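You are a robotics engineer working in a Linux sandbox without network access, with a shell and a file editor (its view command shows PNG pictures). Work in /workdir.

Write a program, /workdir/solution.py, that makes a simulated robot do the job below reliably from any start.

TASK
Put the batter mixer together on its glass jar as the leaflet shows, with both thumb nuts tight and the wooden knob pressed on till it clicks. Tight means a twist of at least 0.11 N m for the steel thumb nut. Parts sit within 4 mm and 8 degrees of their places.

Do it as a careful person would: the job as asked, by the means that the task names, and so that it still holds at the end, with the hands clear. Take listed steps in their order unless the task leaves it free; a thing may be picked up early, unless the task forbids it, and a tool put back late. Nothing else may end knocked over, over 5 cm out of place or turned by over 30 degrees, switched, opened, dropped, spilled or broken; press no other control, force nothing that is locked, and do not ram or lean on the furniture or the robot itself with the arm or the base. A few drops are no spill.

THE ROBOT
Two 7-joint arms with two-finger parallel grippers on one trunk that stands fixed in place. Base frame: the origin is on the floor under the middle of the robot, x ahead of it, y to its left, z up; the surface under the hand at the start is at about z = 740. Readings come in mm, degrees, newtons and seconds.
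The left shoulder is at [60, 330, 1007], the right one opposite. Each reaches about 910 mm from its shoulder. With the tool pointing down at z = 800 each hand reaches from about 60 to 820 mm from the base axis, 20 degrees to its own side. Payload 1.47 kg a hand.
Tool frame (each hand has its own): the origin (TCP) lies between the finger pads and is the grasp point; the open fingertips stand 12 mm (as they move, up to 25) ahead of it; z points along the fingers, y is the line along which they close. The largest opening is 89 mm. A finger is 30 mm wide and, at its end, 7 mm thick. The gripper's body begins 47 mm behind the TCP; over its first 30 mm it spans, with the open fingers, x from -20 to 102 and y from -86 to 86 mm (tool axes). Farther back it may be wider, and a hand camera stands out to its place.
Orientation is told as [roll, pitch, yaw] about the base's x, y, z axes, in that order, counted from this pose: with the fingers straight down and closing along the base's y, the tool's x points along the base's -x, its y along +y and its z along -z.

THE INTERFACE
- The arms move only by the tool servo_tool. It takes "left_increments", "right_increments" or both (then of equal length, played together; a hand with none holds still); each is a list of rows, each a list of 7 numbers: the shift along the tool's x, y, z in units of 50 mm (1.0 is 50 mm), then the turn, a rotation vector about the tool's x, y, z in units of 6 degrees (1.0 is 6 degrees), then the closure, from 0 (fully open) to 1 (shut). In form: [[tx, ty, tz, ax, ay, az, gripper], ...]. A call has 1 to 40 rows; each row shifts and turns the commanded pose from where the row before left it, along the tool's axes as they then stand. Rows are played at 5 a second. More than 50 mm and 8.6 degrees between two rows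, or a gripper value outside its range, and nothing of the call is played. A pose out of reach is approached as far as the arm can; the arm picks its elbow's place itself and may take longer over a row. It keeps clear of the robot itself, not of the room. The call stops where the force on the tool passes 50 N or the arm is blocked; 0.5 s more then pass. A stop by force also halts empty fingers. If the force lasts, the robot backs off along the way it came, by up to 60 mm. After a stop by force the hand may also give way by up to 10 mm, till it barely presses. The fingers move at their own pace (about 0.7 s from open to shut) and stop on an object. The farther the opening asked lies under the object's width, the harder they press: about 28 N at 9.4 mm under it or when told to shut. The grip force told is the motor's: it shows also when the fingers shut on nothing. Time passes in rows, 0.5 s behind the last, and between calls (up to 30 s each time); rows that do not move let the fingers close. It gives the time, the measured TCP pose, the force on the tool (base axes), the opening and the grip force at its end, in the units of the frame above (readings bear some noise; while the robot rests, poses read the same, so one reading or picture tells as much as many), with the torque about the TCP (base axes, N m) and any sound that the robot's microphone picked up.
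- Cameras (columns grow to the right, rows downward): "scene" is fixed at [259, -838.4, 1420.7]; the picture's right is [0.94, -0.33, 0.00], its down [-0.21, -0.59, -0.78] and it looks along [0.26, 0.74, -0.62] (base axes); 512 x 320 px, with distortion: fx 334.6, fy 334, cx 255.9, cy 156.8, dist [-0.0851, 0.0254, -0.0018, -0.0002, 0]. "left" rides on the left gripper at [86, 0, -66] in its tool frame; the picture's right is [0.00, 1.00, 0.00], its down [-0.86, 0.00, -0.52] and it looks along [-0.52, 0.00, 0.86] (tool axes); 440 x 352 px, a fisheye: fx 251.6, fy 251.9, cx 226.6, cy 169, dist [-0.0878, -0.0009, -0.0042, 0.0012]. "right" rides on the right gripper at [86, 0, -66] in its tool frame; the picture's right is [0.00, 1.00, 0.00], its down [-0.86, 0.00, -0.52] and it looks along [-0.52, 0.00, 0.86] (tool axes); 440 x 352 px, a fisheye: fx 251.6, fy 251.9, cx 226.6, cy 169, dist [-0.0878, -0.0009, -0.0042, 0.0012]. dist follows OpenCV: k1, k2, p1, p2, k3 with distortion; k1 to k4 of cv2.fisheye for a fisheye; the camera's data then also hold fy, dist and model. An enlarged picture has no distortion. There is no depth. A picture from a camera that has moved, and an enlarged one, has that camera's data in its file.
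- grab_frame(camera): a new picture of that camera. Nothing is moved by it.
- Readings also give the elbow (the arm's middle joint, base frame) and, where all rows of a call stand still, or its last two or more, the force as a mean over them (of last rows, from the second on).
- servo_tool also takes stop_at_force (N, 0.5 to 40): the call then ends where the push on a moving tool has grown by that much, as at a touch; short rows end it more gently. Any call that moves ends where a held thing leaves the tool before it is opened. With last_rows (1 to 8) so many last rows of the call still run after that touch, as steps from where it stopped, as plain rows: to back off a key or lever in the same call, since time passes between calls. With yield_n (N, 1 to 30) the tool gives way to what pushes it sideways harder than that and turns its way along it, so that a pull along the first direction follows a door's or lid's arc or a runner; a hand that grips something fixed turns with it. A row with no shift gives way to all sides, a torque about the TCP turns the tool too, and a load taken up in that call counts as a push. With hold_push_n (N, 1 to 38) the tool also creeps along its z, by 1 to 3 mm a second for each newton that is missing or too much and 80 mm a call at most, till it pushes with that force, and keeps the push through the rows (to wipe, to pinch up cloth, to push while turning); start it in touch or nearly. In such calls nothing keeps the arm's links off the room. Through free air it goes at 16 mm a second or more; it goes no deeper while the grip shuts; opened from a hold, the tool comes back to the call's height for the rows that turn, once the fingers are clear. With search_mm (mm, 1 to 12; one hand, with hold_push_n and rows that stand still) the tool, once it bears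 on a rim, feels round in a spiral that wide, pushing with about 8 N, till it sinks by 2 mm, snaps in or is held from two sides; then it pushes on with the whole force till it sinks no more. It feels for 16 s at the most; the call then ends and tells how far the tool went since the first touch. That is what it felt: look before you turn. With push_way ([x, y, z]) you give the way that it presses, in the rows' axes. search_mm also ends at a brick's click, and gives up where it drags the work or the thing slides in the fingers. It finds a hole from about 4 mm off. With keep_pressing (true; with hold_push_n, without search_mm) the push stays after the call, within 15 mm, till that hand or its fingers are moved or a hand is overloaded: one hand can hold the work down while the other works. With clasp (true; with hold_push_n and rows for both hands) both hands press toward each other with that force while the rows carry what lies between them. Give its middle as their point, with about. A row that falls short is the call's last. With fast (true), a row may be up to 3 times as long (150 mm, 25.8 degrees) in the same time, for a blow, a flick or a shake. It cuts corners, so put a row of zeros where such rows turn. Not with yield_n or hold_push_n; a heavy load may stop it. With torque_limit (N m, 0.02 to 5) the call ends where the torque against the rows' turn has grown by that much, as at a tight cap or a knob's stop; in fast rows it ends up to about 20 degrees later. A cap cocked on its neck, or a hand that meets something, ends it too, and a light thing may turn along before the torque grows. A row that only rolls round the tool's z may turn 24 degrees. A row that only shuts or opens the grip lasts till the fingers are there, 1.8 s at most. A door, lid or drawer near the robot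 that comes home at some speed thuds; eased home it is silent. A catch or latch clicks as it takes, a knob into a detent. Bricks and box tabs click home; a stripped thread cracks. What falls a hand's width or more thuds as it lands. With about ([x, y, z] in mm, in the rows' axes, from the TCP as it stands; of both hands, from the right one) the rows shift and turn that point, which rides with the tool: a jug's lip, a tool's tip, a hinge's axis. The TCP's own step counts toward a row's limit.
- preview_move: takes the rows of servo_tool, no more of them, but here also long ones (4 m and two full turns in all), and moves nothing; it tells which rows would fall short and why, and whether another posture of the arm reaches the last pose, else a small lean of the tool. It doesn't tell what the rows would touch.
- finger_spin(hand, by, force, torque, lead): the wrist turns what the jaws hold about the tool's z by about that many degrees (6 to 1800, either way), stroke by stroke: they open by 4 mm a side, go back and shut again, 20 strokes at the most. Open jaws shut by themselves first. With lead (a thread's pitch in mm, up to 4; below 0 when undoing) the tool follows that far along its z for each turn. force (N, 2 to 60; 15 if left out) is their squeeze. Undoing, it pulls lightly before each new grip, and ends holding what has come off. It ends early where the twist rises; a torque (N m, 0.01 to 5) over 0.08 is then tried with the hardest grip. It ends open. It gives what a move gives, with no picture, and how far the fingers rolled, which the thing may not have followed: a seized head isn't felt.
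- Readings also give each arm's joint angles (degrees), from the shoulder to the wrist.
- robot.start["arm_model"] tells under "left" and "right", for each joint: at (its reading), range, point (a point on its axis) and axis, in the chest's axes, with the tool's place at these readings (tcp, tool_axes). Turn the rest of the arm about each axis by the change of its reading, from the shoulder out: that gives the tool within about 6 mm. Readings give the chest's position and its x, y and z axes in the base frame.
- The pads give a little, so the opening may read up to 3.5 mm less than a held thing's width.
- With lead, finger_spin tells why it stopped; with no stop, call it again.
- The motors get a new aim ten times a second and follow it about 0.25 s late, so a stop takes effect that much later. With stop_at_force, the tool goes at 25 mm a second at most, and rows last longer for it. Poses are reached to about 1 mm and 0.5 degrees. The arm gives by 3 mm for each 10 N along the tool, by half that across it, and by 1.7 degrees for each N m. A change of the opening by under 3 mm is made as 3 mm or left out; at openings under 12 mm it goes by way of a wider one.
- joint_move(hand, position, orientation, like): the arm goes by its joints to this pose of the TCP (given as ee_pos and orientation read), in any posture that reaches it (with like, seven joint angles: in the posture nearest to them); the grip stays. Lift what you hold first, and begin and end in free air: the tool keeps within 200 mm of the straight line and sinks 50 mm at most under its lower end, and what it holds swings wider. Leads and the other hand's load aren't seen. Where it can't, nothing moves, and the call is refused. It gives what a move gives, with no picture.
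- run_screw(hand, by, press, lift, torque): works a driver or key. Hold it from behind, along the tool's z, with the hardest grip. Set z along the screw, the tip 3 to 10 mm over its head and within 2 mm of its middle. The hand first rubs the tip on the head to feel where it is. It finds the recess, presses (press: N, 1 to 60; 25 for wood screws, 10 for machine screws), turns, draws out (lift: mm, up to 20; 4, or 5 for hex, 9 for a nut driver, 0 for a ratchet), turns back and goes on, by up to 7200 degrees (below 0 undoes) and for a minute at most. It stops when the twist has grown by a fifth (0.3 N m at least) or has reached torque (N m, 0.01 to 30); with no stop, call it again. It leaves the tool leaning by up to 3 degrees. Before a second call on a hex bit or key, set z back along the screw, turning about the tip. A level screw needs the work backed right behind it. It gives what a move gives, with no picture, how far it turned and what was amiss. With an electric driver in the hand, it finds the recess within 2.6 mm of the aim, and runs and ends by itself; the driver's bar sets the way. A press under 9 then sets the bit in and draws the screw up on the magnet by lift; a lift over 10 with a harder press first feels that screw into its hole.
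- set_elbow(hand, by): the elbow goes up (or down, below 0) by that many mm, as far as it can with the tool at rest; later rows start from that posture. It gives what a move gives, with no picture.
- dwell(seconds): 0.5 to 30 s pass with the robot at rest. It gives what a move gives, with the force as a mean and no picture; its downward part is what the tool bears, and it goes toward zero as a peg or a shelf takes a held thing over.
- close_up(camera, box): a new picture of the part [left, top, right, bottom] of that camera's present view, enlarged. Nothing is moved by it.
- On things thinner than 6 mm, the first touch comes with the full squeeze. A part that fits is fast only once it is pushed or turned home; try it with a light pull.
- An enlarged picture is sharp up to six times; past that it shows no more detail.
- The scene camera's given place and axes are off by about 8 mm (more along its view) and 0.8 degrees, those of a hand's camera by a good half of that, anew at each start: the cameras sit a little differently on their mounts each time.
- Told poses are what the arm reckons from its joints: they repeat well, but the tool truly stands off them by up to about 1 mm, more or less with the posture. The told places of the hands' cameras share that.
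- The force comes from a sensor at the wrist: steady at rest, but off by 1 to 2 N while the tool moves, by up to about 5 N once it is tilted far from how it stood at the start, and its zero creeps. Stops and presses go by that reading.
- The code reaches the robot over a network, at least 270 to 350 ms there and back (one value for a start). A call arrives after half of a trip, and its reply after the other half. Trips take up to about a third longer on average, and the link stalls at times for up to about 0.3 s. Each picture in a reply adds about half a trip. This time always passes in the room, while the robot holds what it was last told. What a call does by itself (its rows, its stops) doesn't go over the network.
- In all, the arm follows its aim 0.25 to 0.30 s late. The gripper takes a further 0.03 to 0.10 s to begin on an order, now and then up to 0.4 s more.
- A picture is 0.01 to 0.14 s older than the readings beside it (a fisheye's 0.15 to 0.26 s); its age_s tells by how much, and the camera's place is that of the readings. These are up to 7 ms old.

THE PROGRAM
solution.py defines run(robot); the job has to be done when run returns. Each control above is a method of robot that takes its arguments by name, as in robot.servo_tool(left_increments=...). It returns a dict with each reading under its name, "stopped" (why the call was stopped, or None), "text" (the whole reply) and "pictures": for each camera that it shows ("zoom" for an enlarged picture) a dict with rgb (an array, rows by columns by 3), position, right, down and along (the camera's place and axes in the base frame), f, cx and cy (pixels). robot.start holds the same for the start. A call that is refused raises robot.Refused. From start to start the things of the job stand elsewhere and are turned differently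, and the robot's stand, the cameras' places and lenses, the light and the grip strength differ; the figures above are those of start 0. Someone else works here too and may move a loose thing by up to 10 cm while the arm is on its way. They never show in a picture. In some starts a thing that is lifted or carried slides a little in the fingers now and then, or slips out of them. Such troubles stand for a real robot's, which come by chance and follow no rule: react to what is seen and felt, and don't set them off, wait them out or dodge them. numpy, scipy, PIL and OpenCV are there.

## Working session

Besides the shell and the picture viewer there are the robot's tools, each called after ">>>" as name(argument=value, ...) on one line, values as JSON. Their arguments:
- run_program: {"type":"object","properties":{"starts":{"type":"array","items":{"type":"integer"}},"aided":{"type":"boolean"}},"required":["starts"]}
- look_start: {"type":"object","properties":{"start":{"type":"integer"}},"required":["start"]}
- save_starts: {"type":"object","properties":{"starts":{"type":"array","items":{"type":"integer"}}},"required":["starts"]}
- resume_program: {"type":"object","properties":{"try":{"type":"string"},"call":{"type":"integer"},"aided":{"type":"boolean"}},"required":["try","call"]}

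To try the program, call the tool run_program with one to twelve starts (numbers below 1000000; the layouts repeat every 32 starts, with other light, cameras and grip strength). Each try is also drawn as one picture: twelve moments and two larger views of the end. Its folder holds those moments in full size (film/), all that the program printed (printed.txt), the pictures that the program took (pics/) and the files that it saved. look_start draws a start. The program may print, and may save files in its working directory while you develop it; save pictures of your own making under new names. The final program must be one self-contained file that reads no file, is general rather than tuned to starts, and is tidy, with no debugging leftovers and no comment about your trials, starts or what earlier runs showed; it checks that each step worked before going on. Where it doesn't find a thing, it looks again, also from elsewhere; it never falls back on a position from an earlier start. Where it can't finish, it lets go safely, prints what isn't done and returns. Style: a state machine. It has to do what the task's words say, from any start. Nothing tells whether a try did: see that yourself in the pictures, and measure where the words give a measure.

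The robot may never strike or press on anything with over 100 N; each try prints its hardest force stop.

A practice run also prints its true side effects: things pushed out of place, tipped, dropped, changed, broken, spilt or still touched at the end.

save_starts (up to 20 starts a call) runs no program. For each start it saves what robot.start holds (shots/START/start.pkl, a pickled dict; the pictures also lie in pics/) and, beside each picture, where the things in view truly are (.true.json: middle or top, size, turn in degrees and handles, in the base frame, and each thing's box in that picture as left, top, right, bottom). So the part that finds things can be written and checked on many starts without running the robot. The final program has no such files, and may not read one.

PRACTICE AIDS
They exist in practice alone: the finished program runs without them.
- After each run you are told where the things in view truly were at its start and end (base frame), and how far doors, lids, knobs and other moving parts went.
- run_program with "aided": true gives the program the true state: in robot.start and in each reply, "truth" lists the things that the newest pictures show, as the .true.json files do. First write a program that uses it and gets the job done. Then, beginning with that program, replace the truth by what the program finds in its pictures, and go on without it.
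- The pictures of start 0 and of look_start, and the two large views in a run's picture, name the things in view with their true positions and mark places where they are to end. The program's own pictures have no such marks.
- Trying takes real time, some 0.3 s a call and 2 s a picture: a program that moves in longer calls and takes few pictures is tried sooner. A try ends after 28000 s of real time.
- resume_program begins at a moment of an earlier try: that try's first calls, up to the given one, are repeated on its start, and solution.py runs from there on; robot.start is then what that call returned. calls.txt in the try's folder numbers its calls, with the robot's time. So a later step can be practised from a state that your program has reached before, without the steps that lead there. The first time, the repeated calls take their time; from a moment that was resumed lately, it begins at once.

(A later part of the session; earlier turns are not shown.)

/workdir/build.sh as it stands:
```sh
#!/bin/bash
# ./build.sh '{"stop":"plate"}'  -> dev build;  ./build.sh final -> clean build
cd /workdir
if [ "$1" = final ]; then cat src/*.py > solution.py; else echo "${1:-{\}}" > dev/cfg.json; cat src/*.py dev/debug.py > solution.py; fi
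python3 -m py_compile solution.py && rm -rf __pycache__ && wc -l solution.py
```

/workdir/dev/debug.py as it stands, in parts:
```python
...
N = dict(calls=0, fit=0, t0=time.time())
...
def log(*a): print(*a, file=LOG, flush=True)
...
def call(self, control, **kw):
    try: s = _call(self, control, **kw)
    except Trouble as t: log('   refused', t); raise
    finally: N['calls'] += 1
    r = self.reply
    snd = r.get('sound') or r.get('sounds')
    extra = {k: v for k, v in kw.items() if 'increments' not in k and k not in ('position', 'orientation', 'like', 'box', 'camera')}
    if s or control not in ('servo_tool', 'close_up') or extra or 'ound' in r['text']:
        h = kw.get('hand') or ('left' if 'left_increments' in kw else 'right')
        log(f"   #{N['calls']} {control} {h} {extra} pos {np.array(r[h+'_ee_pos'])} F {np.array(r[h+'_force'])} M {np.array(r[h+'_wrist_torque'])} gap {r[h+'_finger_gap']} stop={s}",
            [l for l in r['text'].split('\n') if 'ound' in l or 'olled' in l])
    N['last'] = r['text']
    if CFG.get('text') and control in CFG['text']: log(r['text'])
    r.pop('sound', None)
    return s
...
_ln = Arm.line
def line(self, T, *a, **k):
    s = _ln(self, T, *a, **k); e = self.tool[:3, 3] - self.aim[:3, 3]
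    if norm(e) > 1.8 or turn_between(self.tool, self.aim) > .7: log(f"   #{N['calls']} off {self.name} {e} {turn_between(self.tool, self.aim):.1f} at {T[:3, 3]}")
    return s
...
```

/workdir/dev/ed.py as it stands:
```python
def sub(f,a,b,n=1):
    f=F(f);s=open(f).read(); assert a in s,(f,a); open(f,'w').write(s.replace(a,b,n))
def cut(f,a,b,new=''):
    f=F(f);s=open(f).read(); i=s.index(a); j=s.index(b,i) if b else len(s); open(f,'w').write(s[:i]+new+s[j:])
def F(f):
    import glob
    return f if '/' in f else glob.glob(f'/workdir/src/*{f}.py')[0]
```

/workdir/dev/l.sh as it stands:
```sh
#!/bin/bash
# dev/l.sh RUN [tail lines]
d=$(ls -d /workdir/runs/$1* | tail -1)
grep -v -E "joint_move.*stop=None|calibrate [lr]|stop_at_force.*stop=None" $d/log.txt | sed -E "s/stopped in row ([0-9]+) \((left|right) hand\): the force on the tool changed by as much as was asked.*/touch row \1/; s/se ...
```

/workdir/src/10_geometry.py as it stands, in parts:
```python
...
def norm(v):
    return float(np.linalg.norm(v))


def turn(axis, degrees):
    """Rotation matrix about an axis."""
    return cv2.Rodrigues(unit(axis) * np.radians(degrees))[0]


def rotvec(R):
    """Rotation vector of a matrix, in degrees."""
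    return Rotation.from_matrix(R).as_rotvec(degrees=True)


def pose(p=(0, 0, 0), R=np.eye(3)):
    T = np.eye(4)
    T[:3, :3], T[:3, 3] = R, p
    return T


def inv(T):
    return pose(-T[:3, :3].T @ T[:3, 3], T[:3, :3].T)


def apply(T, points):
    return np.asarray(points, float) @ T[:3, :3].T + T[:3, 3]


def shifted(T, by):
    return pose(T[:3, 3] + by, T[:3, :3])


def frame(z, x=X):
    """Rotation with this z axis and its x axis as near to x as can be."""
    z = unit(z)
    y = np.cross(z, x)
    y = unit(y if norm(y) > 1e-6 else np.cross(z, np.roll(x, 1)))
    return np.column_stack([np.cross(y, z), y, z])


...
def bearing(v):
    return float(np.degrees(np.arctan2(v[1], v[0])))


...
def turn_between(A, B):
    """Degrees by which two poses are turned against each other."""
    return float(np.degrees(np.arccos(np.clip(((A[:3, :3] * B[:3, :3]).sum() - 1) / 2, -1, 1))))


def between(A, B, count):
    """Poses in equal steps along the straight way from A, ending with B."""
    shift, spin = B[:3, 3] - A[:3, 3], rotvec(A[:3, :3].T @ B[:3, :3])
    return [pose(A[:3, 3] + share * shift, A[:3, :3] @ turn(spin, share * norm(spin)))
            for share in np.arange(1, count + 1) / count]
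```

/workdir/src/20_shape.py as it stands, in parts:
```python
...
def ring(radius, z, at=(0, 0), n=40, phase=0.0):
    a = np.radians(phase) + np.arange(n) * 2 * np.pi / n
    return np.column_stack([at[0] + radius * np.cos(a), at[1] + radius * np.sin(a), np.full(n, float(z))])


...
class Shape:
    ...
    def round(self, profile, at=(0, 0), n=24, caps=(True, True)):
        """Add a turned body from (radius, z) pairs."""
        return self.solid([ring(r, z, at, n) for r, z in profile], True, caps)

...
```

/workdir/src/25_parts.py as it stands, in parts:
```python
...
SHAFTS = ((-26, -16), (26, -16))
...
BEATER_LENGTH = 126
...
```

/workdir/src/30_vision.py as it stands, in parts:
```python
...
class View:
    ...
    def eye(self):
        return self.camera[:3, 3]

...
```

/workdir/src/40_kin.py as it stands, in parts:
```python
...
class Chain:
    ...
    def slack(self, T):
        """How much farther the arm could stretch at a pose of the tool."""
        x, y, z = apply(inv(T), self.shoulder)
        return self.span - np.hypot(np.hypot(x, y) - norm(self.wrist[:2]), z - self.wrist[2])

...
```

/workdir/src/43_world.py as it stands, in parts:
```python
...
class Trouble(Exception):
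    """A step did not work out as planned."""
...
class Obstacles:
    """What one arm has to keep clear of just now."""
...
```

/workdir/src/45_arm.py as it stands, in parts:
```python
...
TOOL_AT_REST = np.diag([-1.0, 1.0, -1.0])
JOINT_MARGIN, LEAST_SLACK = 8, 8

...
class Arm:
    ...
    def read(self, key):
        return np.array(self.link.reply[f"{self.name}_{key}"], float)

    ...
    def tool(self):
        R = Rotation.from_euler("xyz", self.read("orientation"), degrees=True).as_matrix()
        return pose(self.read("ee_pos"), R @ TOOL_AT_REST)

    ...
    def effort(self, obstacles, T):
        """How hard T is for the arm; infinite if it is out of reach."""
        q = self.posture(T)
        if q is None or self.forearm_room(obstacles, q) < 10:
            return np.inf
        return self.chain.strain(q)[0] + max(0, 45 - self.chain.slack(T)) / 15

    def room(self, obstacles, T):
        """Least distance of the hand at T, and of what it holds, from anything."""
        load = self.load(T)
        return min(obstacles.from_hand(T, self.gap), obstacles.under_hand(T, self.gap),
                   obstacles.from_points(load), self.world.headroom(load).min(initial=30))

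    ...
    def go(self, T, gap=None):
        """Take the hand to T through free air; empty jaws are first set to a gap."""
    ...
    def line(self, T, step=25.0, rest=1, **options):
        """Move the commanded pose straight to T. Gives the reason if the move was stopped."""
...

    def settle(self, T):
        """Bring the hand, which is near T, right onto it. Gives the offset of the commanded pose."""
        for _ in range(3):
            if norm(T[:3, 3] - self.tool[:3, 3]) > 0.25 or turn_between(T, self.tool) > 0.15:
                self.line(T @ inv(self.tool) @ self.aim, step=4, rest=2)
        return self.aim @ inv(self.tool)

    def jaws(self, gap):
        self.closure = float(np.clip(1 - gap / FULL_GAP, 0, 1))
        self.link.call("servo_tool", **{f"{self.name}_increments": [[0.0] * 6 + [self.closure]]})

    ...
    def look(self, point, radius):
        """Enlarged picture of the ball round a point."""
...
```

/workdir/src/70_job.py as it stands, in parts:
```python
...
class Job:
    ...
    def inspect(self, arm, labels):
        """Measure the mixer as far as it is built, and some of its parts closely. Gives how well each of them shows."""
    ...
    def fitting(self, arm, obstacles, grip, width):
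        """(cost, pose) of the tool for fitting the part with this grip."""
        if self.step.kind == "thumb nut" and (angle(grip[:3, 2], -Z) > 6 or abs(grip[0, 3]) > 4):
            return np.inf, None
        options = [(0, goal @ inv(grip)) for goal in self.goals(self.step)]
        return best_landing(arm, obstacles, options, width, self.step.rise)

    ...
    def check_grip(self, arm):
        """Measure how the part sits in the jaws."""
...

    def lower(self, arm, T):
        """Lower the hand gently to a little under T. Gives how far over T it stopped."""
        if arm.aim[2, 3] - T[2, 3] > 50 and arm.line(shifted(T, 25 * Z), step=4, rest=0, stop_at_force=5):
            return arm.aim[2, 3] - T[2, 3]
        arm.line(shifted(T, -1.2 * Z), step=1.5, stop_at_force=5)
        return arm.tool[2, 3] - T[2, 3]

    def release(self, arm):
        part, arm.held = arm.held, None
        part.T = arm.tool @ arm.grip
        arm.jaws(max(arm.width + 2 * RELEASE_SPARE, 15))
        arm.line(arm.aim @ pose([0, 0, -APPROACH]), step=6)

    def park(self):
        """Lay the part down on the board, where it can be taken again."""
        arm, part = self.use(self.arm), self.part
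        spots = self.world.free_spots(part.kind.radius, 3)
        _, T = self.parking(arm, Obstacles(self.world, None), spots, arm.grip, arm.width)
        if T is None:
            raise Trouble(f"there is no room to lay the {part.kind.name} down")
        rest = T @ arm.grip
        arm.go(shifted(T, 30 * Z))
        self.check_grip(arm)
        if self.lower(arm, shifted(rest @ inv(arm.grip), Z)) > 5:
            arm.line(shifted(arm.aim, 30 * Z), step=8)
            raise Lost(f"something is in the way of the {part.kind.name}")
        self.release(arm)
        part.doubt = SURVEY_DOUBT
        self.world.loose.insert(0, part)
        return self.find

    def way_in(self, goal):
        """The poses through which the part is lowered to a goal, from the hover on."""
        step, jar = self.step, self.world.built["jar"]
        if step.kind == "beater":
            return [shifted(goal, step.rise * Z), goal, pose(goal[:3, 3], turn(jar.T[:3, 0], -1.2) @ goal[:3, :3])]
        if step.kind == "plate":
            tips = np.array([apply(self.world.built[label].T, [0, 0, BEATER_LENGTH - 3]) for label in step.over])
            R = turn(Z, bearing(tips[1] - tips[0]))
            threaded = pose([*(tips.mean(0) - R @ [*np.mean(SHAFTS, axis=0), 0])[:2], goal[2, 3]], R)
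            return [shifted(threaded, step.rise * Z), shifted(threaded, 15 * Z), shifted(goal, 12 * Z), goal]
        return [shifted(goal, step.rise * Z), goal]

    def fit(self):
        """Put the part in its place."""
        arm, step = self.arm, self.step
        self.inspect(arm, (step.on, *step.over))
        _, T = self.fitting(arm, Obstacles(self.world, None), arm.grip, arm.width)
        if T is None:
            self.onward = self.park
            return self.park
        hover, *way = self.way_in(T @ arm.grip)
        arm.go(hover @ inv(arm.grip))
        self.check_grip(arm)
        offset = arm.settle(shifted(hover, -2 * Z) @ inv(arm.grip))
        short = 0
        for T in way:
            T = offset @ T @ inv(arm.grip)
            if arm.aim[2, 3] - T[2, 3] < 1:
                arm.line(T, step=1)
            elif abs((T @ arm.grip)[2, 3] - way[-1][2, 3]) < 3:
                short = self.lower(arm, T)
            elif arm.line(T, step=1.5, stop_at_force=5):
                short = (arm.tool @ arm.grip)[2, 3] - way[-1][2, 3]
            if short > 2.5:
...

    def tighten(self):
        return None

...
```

>>> resume_program(try="019_start0", call=211)

```text
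start 0: the program crashed; ended at 464 s after 1 calls; force stops 0; side effects: mixer lid is still touched; picture: runs/020_start0/film.png
truly, at the start (base frame, mm): wire beater middle [600.0, 112.0, 771.0], turned -89.0 degrees; wire beater middle [661.0, 49.0, 771.0], turned -81.0 degrees; cream gear plate middle [454.0, 204.0, 775.0], turned 150.0 degrees; small brass gear middle [629.0, -327.0, 758.0], turned 141.0 degrees; small brass gear middle [610.0, -276.0, 758.0], turned 177.0 degrees; large red gear middle [580.0, -392.0, 779.0], turned -116.0 degrees; green bridge middle [570.0, -280.0, 764.0], turned -90.0 degrees; green crank middle [396.0, 2.0, 767.0], turned -178.0 degrees; steel thumb nut middle [548.0, -495.0, 759.0], turned 65.0 degrees; steel thumb nut middle [684.0, -435.0, 759.0], turned -1.0 degrees; wooden crank knob middle [488.0, -345.0, 764.0], turned 107.0 degrees; glass mixer jar middle [565.0, -80.0, 807.0], turned -90.0 degrees; oak parts board middle [545.0, -80.0, 754.0], turned -90.0 degrees
truly, at the end (base frame, mm): wire beater middle [549.0, -54.0, 823.0], turned -180.0 degrees; wire beater middle [549.0, -106.0, 823.0], turned -90.0 degrees; cream gear plate middle [737.0, 34.0, 1092.0], turned -154.0 degrees; small brass gear middle [629.0, -327.0, 758.0], turned 141.0 degrees; small brass gear middle [610.0, -276.0, 758.0], turned 177.0 degrees; large red gear middle [580.0, -392.0, 779.0], turned -116.0 degrees; green bridge middle [570.0, -280.0, 764.0], turned -90.0 degrees; green crank middle [396.0, 2.0, 767.0], turned -178.0 degrees; steel thumb nut middle [548.0, -495.0, 759.0], turned 65.0 degrees; steel thumb nut middle [684.0, -435.0, 759.0], turned -1.0 degrees; wooden crank knob middle [488.0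, -345.0, 764.0], turned 107.0 degrees; leaflet middle [904.0, -97.0, 873.0], turned -84.0 degrees; glass mixer jar middle [565.0, -80.0, 807.0], turned -90.0 degrees; oak parts board middle [545.0, -80.0, 754.0], turned -90.0 degrees
Traceback (most recent call last):
  File "solution.py", line 1959, in run
    while state is not None: state = job.advance(state)
                                     ~~~~~~~~~~~^^^^^^^
  File "solution.py", line 1941, in advance
    exec(open(CFG['hook'][1]).read(), globals()); return hook(self)
                                                         ~~~~^^^^^^
  File "<string>", line 10, in hook
  File "solution.py", line 1570, in inspect
    for _ in self.use(arm).tour(apply(built["jar"].T, [0, 0, DECK if "plate" in built else 70]), 80, 2):
             ~~~~~~~~~~~~~~~~~~^^^^^^^^^^^^^^^^^^^^^^^^^^^^^^^^^^^^^^^^^^^^^^^^^^^^^^^^^^^^^^^^^^^^^^^^
  File "solution.py", line 1235, in tour
    self.go(T)
    ~~~~~~~^^^
  File "solution.py", line 1157, in go
    raise Trouble(f"the {self.name} hand did not get where it was sent")
<run_path>.Trouble: the left hand did not get where it was sent
```

```bash
cd /workdir && dev/l.sh 020 150; python3 -c "
import cv2,numpy as np
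cv2.imwrite('dev/m.png',np.hstack([cv2.resize(cv2.imread(f'runs/020_start0/{n}.png'),(660,560),interpolation=cv2.INTER_CUBIC) for n in 'abc']))"
```

```text
== #211 t=460 real=101 plate: fit
 #212 off left [172.15 -6. 144.17] 40.9 at [563.25 50.2 961.63][ WARN:0@0.008] global loadsave.cpp:275 findDecoder imread_('runs/020_start0/a.png'): can't open/read file: check file path/integrity
Traceback (most recent call last):
  File "<string>", line 3, in <module>
    cv2.imwrite('dev/m.png',np.hstack([cv2.resize(cv2.imread(f'runs/020_start0/{n}.png'),(660,560),interpolation=cv2.INTER_CUBIC) for n in 'abc']))
                                       ~~~~~~~~~~^^^^^^^^^^^^^^^^^^^^^^^^^^^^^^^^^^^^^^^^^^^^^^^^^^^^^^^^^^^^^^^^^^^^^^^^^^^^^^^^
cv2.error: OpenCV(4.12.0) /io/opencv/modules/imgproc/src/resize.cpp:4208: error: (-215:Assertion failed) !ssize.empty() in function 'resize'
```

View /workdir/dev/m.png

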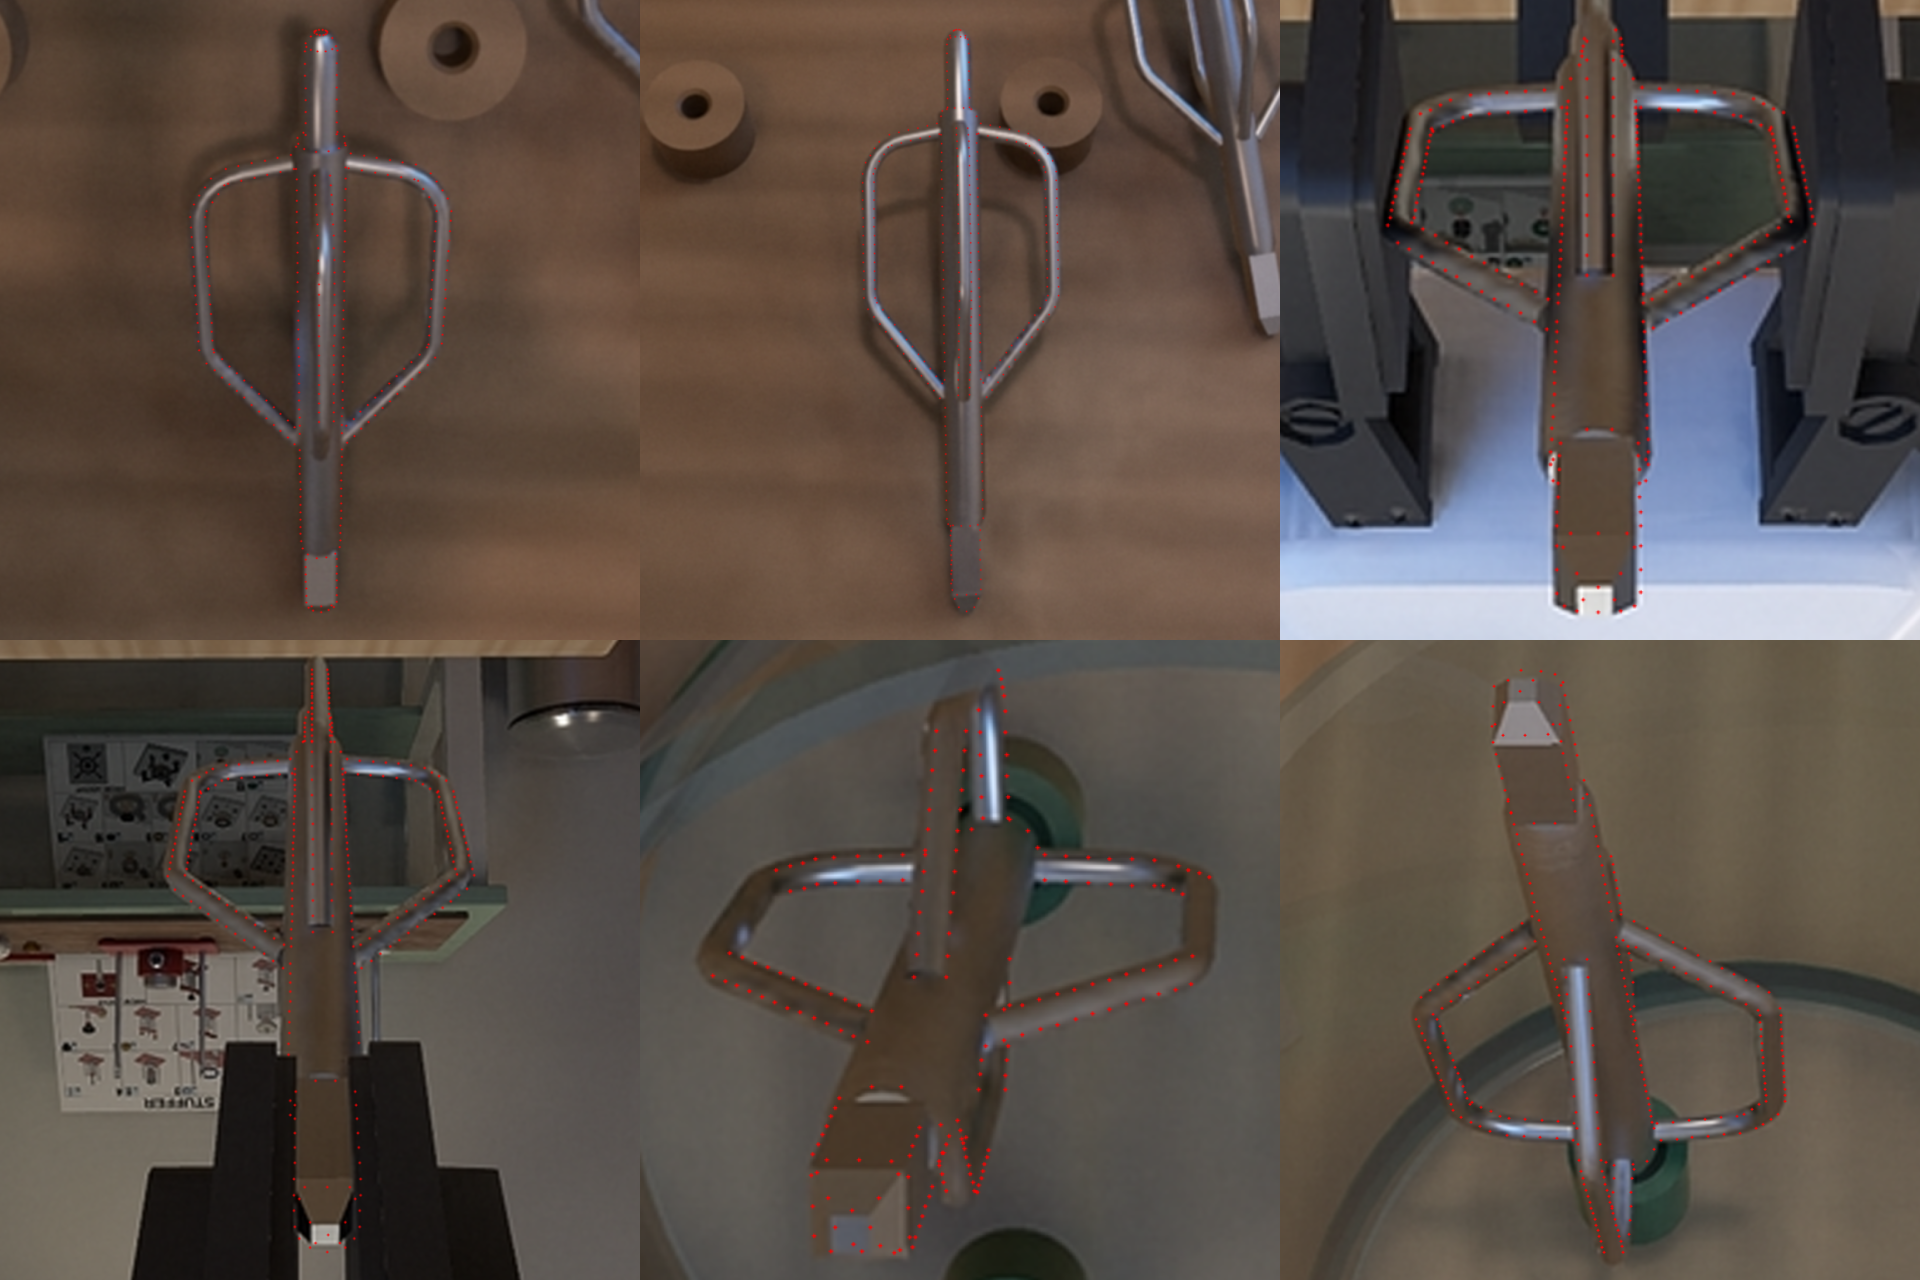

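```bash
cd /workdir && python3 - <<'E'
exec(open('/workdir/dev/ed.py').read())
sub('dev/debug.py',"    finally: N['calls'] += 1\n","    N['calls'] += 1\n")
E
cp runs/019_start0/state/211_fit.pkl dev/210_fit.pkl; cp runs/019_start0/state/195_choose.pkl dev/194_choose.pkl; rm dev/m.png
./build.sh '{"hook":["plate:fit","/workdir/dev/h1.py"],"troubles":0,"resume":"/workdir/dev/194_choose.pkl"}'
```

```text
1961 solution.py
```

>>> resume_program(try="019_start0", call=194)

```text
start 0: the program crashed; ended at 482 s after 27 calls; force stops 0; side effects: mixer lid is still touched; picture: runs/021_start0/film.png
truly, at the start (base frame, mm): wire beater middle [600.0, 112.0, 771.0], turned -89.0 degrees; wire beater middle [661.0, 49.0, 771.0], turned -81.0 degrees; cream gear plate middle [454.0, 204.0, 775.0], turned 150.0 degrees; small brass gear middle [629.0, -327.0, 758.0], turned 141.0 degrees; small brass gear middle [610.0, -276.0, 758.0], turned 177.0 degrees; large red gear middle [580.0, -392.0, 779.0], turned -116.0 degrees; green bridge middle [570.0, -280.0, 764.0], turned -90.0 degrees; green crank middle [396.0, 2.0, 767.0], turned -178.0 degrees; steel thumb nut middle [548.0, -495.0, 759.0], turned 65.0 degrees; steel thumb nut middle [684.0, -435.0, 759.0], turned -1.0 degrees; wooden crank knob middle [488.0, -345.0, 764.0], turned 107.0 degrees; glass mixer jar middle [565.0, -80.0, 807.0], turned -90.0 degrees; oak parts board middle [545.0, -80.0, 754.0], turned -90.0 degrees
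truly, at the end (base frame, mm): wire beater middle [549.0, -54.0, 823.0], turned -180.0 degrees; wire beater middle [549.0, -106.0, 823.0], turned -90.0 degrees; cream gear plate middle [564.0, -81.0, 979.0], turned -90.0 degrees; small brass gear middle [629.0, -327.0, 758.0], turned 141.0 degrees; small brass gear middle [610.0, -276.0, 758.0], turned 177.0 degrees; large red gear middle [580.0, -392.0, 779.0], turned -116.0 degrees; green bridge middle [570.0, -280.0, 764.0], turned -90.0 degrees; green crank middle [396.0, 2.0, 767.0], turned -178.0 degrees; steel thumb nut middle [548.0, -495.0, 759.0], turned 65.0 degrees; steel thumb nut middle [684.0, -435.0, 759.0], turned -1.0 degrees; wooden crank knob middle [488.0, -345.0, 764.0], turned 107.0 degrees; glass mixer jar middle [565.0, -80.0, 807.0], turned -90.0 degrees; oak parts board middle [545.0, -80.0, 754.0], turned -90.0 degrees; leaflet middle [904.0, -97.0, 873.0], turned -84.0 degrees
Traceback (most recent call last):
  File "solution.py", line 1959, in run
    while state is not None: state = job.advance(state)
                                     ~~~~~~~~~~~^^^^^^^
  File "solution.py", line 1941, in advance
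    exec(open(CFG['hook'][1]).read(), globals()); return hook(self)
                                                         ~~~~^^^^^^
  File "<string>", line 19, in hook
  File "<string>", line 18, in at
  File "solution.py", line 1150, in go
    for leg, q in self.route(T):
                  ~~~~~~~~~~^^^
  File "solution.py", line 1121, in route
    raise Trouble(f"the {self.name} arm does not reach there")
<run_path>.Trouble: the left arm does not reach there
```

```bash
cd /workdir && dev/l.sh 021 150; python3 -c "
import cv2,numpy as np
cv2.imwrite('dev/m.png',np.hstack([cv2.resize(cv2.imread(f'runs/021_start0/{n}.png'),(660,560),interpolation=cv2.INTER_CUBIC) for n in 'abc']))"
```

```text
== #194 t=420 real=71 plate: choose
== #194 t=420 real=71 plate: find
 fit41 find l plate a=0.73 core [453.83 204.09 764.03] tilt 0.1 yaw 150.2
== #200 t=430 real=82 plate: plan
 plan right cost 1.6 gcost 1.1 tilt 0 side 120 pitch 0 g [0. 9. 33.] room 30.0 open 11 1.9s
== #200 t=430 real=84 plate: pick
 #203 off right [-1.56 -1. -0.62] 0.3 at [449.36 196.2 836.02]
 fit42 take r plate a=0.75 core [454.68 203.43 763.22] tilt 0.1 yaw 150.2 d [0.86 -0.67 -0.82] r [-0.04 -0.11 0.02]
 fit43 check_grip r plate a=0.73 core [454.16 202.97 807.99] tilt 0.1 yaw 150.2 d [0.37 -0.15 -0.07] r [0.11 -0.02 -0.03]
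== #211 t=461 real=110 plate: fit
 fit44 inspect r jar a=0.67 core [565.62 -80.21 764.28] tilt 0.2 yaw -89.9 d [0.4 0.86 0.21] r [0.07 0.01 -0.1 ]
 fit45 locate r beater a=0.55 core [549.47 -55.12 824.11] tilt 0.4 yaw 90.3 d [-0.84 0.09 0.83] r [-0.06 -0.38 0.29]
 fit46 locate r beater a=0.53 core [549.09 -106.88 823.97] tilt 0.3 yaw 179.6 d [0.58 0.6 0.69] r [-0.2 0.21 -0.12][ WARN:0@0.010] global loadsave.cpp:275 findDecoder imread_('runs/021_start0/a.png'): can't open/read file: check file path/integrity
Traceback (most recent call last):
  File "<string>", line 3, in <module>
    cv2.imwrite('dev/m.png',np.hstack([cv2.resize(cv2.imread(f'runs/021_start0/{n}.png'),(660,560),interpolation=cv2.INTER_CUBIC) for n in 'abc']))
                                       ~~~~~~~~~~^^^^^^^^^^^^^^^^^^^^^^^^^^^^^^^^^^^^^^^^^^^^^^^^^^^^^^^^^^^^^^^^^^^^^^^^^^^^^^^^
cv2.error: OpenCV(4.12.0) /io/opencv/modules/imgproc/src/resize.cpp:4208: error: (-215:Assertion failed) !ssize.empty() in function 'resize'
```

```bash
cd /workdir && python3 - <<'E'
exec(open('/workdir/dev/ed.py').read())
sub('job','''        if step.kind == "beater":
            return [shifted(goal, step.rise * Z), goal, pose(goal[:3, 3], turn(jar.T[:3, 0], -1.2) @ goal[:3, :3])]
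''','')
sub('job','step, jar = self.step, self.world.built["jar"]\n        if step.kind == "plate"','step = self.step\n        if step.kind == "plate"')
E
cat > dev/h1.py <<'E'
def sideview(job, arm, point, radius, dist=200, els=(-5, 0, 5, 10)):
    ob = Obstacles(job.world, arm); best = []
    for az in range(0, 360, 15):
        for el in els:
            for flip in (1, -1):
                way = -(turn(Z, az) @ turn(Y, -el) @ X)
                T = pose(point - way * dist, frame(way, np.cross(Z, way) * flip)) @ inv(arm.mount)
                if arm.room(ob, T) > 25 and arm.chain.slack(T) > 20: best.append((arm.effort(ob, T), az, el, flip, T))
    for e, az, el, flip, T in sorted(best, key=lambda b: b[0]):
        try: arm.go(T); break
        except Trouble as t: log(t)
    log('side', e, az, el, flip)
    return flip
def hook(job):
    arm, other, step = job.arm, job.other(job.arm), job.step
    job.inspect(arm, (step.on, *step.over))
    _, T = job.fitting(arm, Obstacles(job.world, None), arm.grip, arm.width)
    hover, *way = job.way_in(T @ arm.grip)
    arm.go(shifted(hover, 70 * Z) @ inv(arm.grip))
    c = hover[:3, 3]
    f = sideview(job, other, np.array([c[0], c[1], 868]), 70, 230, (0, 5))
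    cv2.imwrite('a.png', other.look(c + [0, 0, 65], 70).rgb[:, :, ::-1])
    arm.line(hover @ inv(arm.grip))
    offset = arm.settle(shifted(hover, -2 * Z) @ inv(arm.grip)); log('offset', offset[:3, 3] , arm.aim[:3, 3] - arm.tool[:3, 3])
    for i, T in enumerate(way):
        s = arm.line(offset @ T @ inv(arm.grip), step=1.5, stop_at_force=5)
        log(T[:3, 3], (arm.tool @ arm.grip)[:3, 3], arm.read('force'), s)
    cv2.imwrite('b.png', other.look(np.array([c[0], c[1], 865]), 70).rgb[:, :, ::-1])
    cv2.imwrite('c.png', arm.look(np.array([c[0], c[1], 865]), 70).rgb[:, :, ::-1])
E
./build.sh '{"hook":["plate:fit","/workdir/dev/h1.py"],"troubles":0,"resume":"/workdir/runs/021_start0/state/211_fit.pkl"}'
```

```text
1959 solution.py
```

>>> resume_program(try="021_start0", call=211)

```text
start 0: the program ran to its end; ended at 505 s after 21 calls; force stops 0; side effects: mixer lid is still touched; picture: runs/022_start0/film.png
truly, at the start (base frame, mm): wire beater middle [600.0, 112.0, 771.0], turned -89.0 degrees; wire beater middle [661.0, 49.0, 771.0], turned -81.0 degrees; cream gear plate middle [454.0, 204.0, 775.0], turned 150.0 degrees; small brass gear middle [629.0, -327.0, 758.0], turned 141.0 degrees; small brass gear middle [610.0, -276.0, 758.0], turned 177.0 degrees; large red gear middle [580.0, -392.0, 779.0], turned -116.0 degrees; green bridge middle [570.0, -280.0, 764.0], turned -90.0 degrees; green crank middle [396.0, 2.0, 767.0], turned -178.0 degrees; steel thumb nut middle [548.0, -495.0, 759.0], turned 65.0 degrees; steel thumb nut middle [684.0, -435.0, 759.0], turned -1.0 degrees; wooden crank knob middle [488.0, -345.0, 764.0], turned 107.0 degrees; glass mixer jar middle [565.0, -80.0, 807.0], turned -90.0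 degrees; oak parts board middle [545.0, -80.0, 754.0], turned -90.0 degrees
truly, at the end (base frame, mm): wire beater middle [549.0, -54.0, 823.0], turned -180.0 degrees; wire beater middle [549.0, -106.0, 823.0], turned -90.0 degrees; cream gear plate middle [565.0, -80.0, 880.0], turned -91.0 degrees; small brass gear middle [629.0, -327.0, 758.0], turned 141.0 degrees; small brass gear middle [610.0, -276.0, 758.0], turned 177.0 degrees; large red gear middle [580.0, -392.0, 779.0], turned -116.0 degrees; green bridge middle [570.0, -280.0, 764.0], turned -90.0 degrees; green crank middle [396.0, 2.0, 767.0], turned -178.0 degrees; steel thumb nut middle [548.0, -495.0, 759.0], turned 65.0 degrees; steel thumb nut middle [684.0, -435.0, 759.0], turned -1.0 degrees; wooden crank knob middle [488.0, -345.0, 764.0], turned 107.0 degrees; glass mixer jar middle [565.0, -80.0, 807.0], turned -90.0 degrees; oak parts board middle [545.0, -80.0, 754.0], turned -90.0 degrees; leaflet middle [904.0, -97.0, 873.0], turned -84.0 degrees
```

```bash
cd /workdir && dev/l.sh 022 150; python3 -c "
import cv2,numpy as np
cv2.imwrite('dev/m.png',np.hstack([cv2.resize(cv2.imread(f'runs/022_start0/{n}.png'),(660,560),interpolation=cv2.INTER_CUBIC) for n in 'abc']))"
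```

```text
== #211 t=461 real=33 plate: fit
 fit44 inspect r jar a=0.66 core [565.7 -79.98 764.28] tilt 0.2 yaw -89.9 d [0.17 0.94 0.21] r [0.06 0.04 -0.16]
 fit45 locate r beater a=0.56 core [549.61 -54.92 824.08] tilt 0.4 yaw 90.3 d [-0.88 0.05 0.8 ] r [-0.04 -0.42 0.38]
 fit46 locate r beater a=0.54 core [549.26 -106.79 823.62] tilt 0.4 yaw 179.3 d [0.46 0.75 0.34] r [-0.27 0.23 -0.33]
side 0.1866112636395052 75 5 1
offset [-3.12 0.26 2.66] [0.32 0.4 0.55]
[565.29 -81.39 877.28] [565.45 -81.39 878.3 ] [-0.4 0.1 -1.5] None
[565.65 -80.33 874.28] [565.9 -80.8 875.09] [-0.5 0.1 -1.2] None
[565.65 -80.33 862.28] [565.7 -80.8 862.69] [-0.4 0.2 -1.4] None
```

View /workdir/dev/m.png

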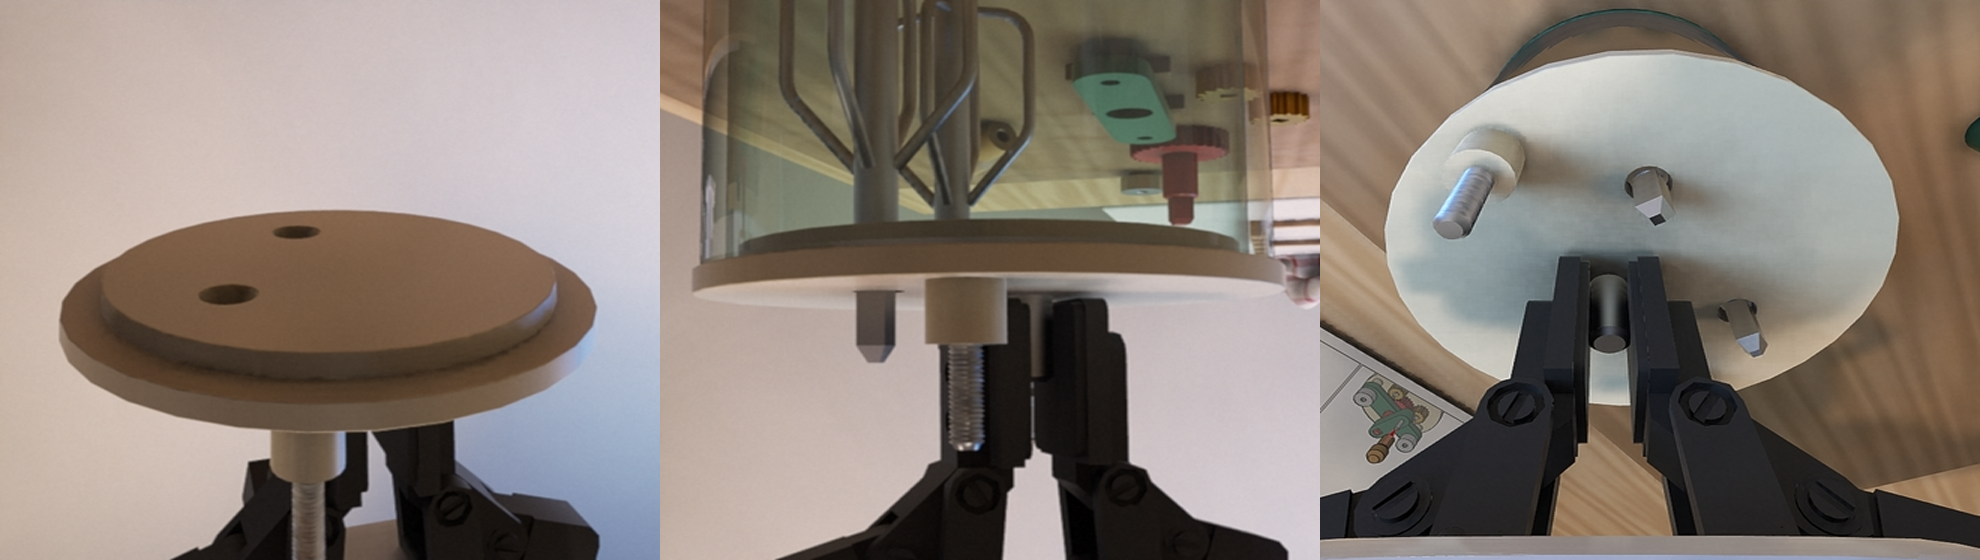

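```bash
cd /workdir && python3 - <<'E'
exec(open('/workdir/dev/ed.py').read())
cut('arm','    def line(self','    def settle','''    def line(self, *targets, step=25.0, rest=1, **options):
        """Move the commanded pose straight to each target in turn. Gives the reason if the move was stopped."""
        poses = [self.aim]
        for T in targets:
            count = max(norm(T[:3, 3] - poses[-1][:3, 3]) / step, turn_between(poses[-1], T) / min(7, 1 + step / 2))
            poses += between(poses[-1], T, min(int(count) + 1, 41 - rest - len(poses)))
        moves = [inv(A) @ B for A, B in zip(poses, poses[1:] + poses[-1:] * rest)] + [np.eye(4)] * (rest - 1)
        rows = [[*(move[:3, 3] / 50), *(rotvec(move[:3, :3]) / 6), self.closure] for move in moves]
        stopped = self.link.call("servo_tool", **{f"{self.name}_increments": np.round(rows, 7).tolist()}, **options)
        self.aim = self.tool if stopped else poses[-1]
        return stopped

''')
sub('arm','''        moves = [inv(A) @ B for A, B in zip(poses, poses[1:] + poses[-1:] * rest)] + [np.eye(4)] * (rest - 1)
''','''        moves = [inv(A) @ B for A, B in zip(poses, poses[1:])] + [np.eye(4)] * rest
''')
sub('arm','''    def jaws(self, gap):''','''    def lower(self, T):
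        """Lower the hand gently to T, or till it touches something. Gives how far over T it is then."""
        if self.aim[2, 3] - T[2, 3] < 50 or not self.line(shifted(T, 25 * Z), step=4, rest=0, stop_at_force=TOUCH):
            self.line(T, step=1.5, stop_at_force=TOUCH)
        return self.tool[2, 3] - T[2, 3]

    def sink(self, T, near):
        """Lower the hand to within `near` of T; wherever it lands on a rim, try again close by."""
        if self.lower(T) < near:
            return True
        for shift in np.vstack([ring(0.8, 0, n=6), ring(1.6, 0, n=8, phase=20)]):
            lift = self.tool[2, 3] - T[2, 3] + 2.5
            self.line(shifted(self.aim, 2.5 * Z), shifted(T, shift + lift * Z), step=1.5)
            if self.lower(shifted(T, shift)) < near:
                return True
        return False

    def jaws(self, gap):''')
sub('arm','JOINT_MARGIN, LEAST_SLACK = 8, 8','JOINT_MARGIN, LEAST_SLACK, TOUCH = 8, 8, 5')
cut('job','    def lower(self','    def release')
sub('job','if self.lower(arm, shifted(rest @ inv(arm.grip), Z)) > 5:','if arm.lower(rest @ inv(arm.grip)) > 6:')
cut('job','    def way_in','    def tighten','''    def way_in(self, goal):
        """The poses through which the part is lowered to a goal, from the hover on."""
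        step, seat = self.step, shifted(goal, -1.2 * Z)
        if step.kind != "plate":
            return [shifted(goal, step.rise * Z), seat]
        tips = np.array([apply(self.world.built[label].T, [0, 0, BEATER_LENGTH - 3]) for label in step.over])
        R = turn(Z, bearing(tips[1] - tips[0]))
        threaded = pose([*(tips.mean(0) - R @ [*np.mean(SHAFTS, axis=0), 0])[:2], goal[2, 3]], R)
        return [shifted(threaded, step.rise * Z), shifted(threaded, 17 * Z), shifted(goal, 14 * Z), seat]

    def fit(self):
        """Put the part in its place."""
        arm, step = self.arm, self.step
        self.inspect(arm, (step.on, *step.over))
        _, T = self.fitting(arm, Obstacles(self.world, None), arm.grip, arm.width)
        if T is None:
            self.onward = self.park
            return self.park
        hover, *way = self.way_in(T @ arm.grip)
        arm.go(hover @ inv(arm.grip))
        self.check_grip(arm)
        hover, *way = [T @ inv(arm.grip) for T in (hover, *way)]
        offset = arm.settle(shifted(hover, -4 * Z))
        if not all(arm.sink(offset @ T, 3.5 + {"thumb nut": 9, "knob": 12}.get(step.kind, 0)) for T in way):
            arm.line(shifted(arm.aim, (hover[2, 3] - arm.aim[2, 3]) * Z), step=6)
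            raise Trouble(f"the {step.kind} does not go on")
        if step.kind == "thumb nut":
            return self.tighten
        self.release(arm)
        self.world.built[step.label] = self.part
        return self.press if step.kind == "knob" else self.check

''')
E
sed -i 's/def line(self, T, \*a, \*\*k):/def line(self, *a, **k):/; s/s = _ln(self, T, \*a, \*\*k); e/s = _ln(self, *a, **k); T = a[-1]; e/' dev/debug.py
./build.sh '{"stop":"thumb nut 1:tighten","troubles":0,"resume":"/workdir/runs/021_start0/state/211_fit.pkl"}'
```

```text
1961 solution.py
```

>>> resume_program(try="021_start0", call=211)

```text
start 0: the program ran to its end; ended at 598 s after 68 calls; force stops 0; side effects: none; picture: runs/023_start0/film.png
truly, at the start (base frame, mm): wire beater middle [600.0, 112.0, 771.0], turned -89.0 degrees; wire beater middle [661.0, 49.0, 771.0], turned -81.0 degrees; cream gear plate middle [454.0, 204.0, 775.0], turned 150.0 degrees; small brass gear middle [629.0, -327.0, 758.0], turned 141.0 degrees; small brass gear middle [610.0, -276.0, 758.0], turned 177.0 degrees; large red gear middle [580.0, -392.0, 779.0], turned -116.0 degrees; green bridge middle [570.0, -280.0, 764.0], turned -90.0 degrees; green crank middle [396.0, 2.0, 767.0], turned -178.0 degrees; steel thumb nut middle [548.0, -495.0, 759.0], turned 65.0 degrees; steel thumb nut middle [684.0, -435.0, 759.0], turned -1.0 degrees; wooden crank knob middle [488.0, -345.0, 764.0], turned 107.0 degrees; glass mixer jar middle [565.0, -80.0, 807.0], turned -90.0 degrees; oak parts board middle [545.0, -80.0, 754.0], turned -90.0 degrees
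truly, at the end (base frame, mm): wire beater middle [549.0, -54.0, 823.0], turned -180.0 degrees; wire beater middle [549.0, -106.0, 823.0], turned -90.0 degrees; cream gear plate middle [565.0, -79.0, 879.0], turned -90.0 degrees; small brass gear middle [549.0, -54.0, 874.0], turned 91.0 degrees; small brass gear middle [680.0, -347.0, 758.0], turned 176.0 degrees; large red gear middle [580.0, -392.0, 779.0], turned -116.0 degrees; green bridge middle [570.0, -280.0, 764.0], turned -90.0 degrees; green crank middle [396.0, 2.0, 767.0], turned -178.0 degrees; steel thumb nut middle [548.0, -495.0, 759.0], turned 65.0 degrees; steel thumb nut middle [684.0, -435.0, 759.0], turned -1.0 degrees; wooden crank knob middle [488.0, -345.0, 764.0], turned 107.0 degrees; glass mixer jar middle [565.0, -80.0, 807.0], turned -90.0 degrees; oak parts board middle [545.0, -80.0, 754.0], turned -90.0 degrees; leaflet middle [904.0, -97.0, 873.0], turned -84.0 degrees
plate: in place
brass gear 1: in place
```

```bash
cd /workdir && dev/l.sh 023 150
```

```text
== #211 t=461 real=0 plate: fit
 fit44 inspect r jar a=0.68 core [565.49 -79.92 763.91] tilt 0.2 yaw -89.8 d [0.11 0.73 -0.16] r [0.06 0.02 0.01]
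 fit45 locate r beater a=0.50 core [549.36 -55.12 823.7 ] tilt 0.7 yaw 90.3 d [-1.1 0.03 0.79] r [-0.17 -0.71 0.23]
 fit46 locate r beater a=0.53 core [549.11 -106.74 823.47] tilt 0.5 yaw 179.8 d [0.48 0.72 0.56] r [-0.46 0.3 -0. ]
 fit47 check_grip r plate a=0.72 core [564.45 -81.42 908.27] tilt 0.3 yaw -90.7 d [0.01 -0.03 -0.05] r [0. 0. 0.05]
== #231 t=502 real=61 plate: check
 fit48 inspect r plate a=0.71 core [565.67 -79.89 867.88] tilt 0.1 yaw -90.3 d [0.4 -0.16 0.33] r [-0. -0.13 -0.17]
== #236 t=510 real=68 brass gear 1: choose
== #236 t=510 real=68 brass gear 1: find
 fit49 find r brass gear a=0.83 core [629.37 -327.42 758.01] tilt 0.4 yaw 141.2
 fit50 find r brass gear a=0.83 core [610.51 -276.51 757.82] tilt 0.8 yaw -3.6
== #242 t=521 real=84 brass gear 1: plan
 plan right cost 5.9 gcost 3.2 tilt 0 side 46 pitch 0 g [0.54 5.98 26.88] room 7.3 open 11 3.2s
== #242 t=521 real=88 brass gear 1: pick
 fit51 take r brass gear a=0.87 core [629.35 -327.31 757.96] tilt 0.5 yaw 141.1 d [-0.02 0.11 -0.05] r [0.03 0.09 -0.17]
 fit52 check_grip r brass gear a=0.76 core [628.66 -326.94 802.06] tilt 0.4 yaw 141.6 d [-0.1 -0.05 0.1 ] r [0.02 -0.02 -0.81]
== #252 t=547 real=110 brass gear 1: fit
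 fit53 inspect r plate a=0.69 core [565.74 -79.64 867.9 ] tilt 0.2 yaw -90.2 d [-0.25 0.06 0.02] r [0.13 0.12 0.08]
 fit54 locate r beater a=0.49 core [549.39 -54.31 823.19] tilt 0.0 yaw 90.7 d [-0.16 0.14 -0.08] r [-0.03 -0.04 0.5 ]
 fit55 check_grip r brass gear a=0.74 core [550.41 -53.6 901.86] tilt 0.4 yaw 90.7 d [-0.08 0.01 0.12] r [0.02 0.51 -0.16]
== #266 t=574 real=147 brass gear 1: check
 fit56 inspect r plate a=0.72 core [565.95 -79.83 867.78] tilt 0.1 yaw -90.2 d [0.19 0.21 -0.12] r [-0.07 0.04 -0.01]
 fit57 locate r brass gear a=0.66 core [549.93 -54.05 873.74] tilt 0.2 yaw 90.8 d [0.48 -0.35 -0.4 ] r [0.05 -0.17 0.03]
== #273 t=582 real=155 brass gear 2: choose
== #273 t=582 real=155 brass gear 2: find
 fit58 find r brass gear a=0.12 core [597.07 -291.68 771.54] tilt 63.3 yaw -16.2
!! ['find', 'refute'] the brass gear is not where it seemed to be
```

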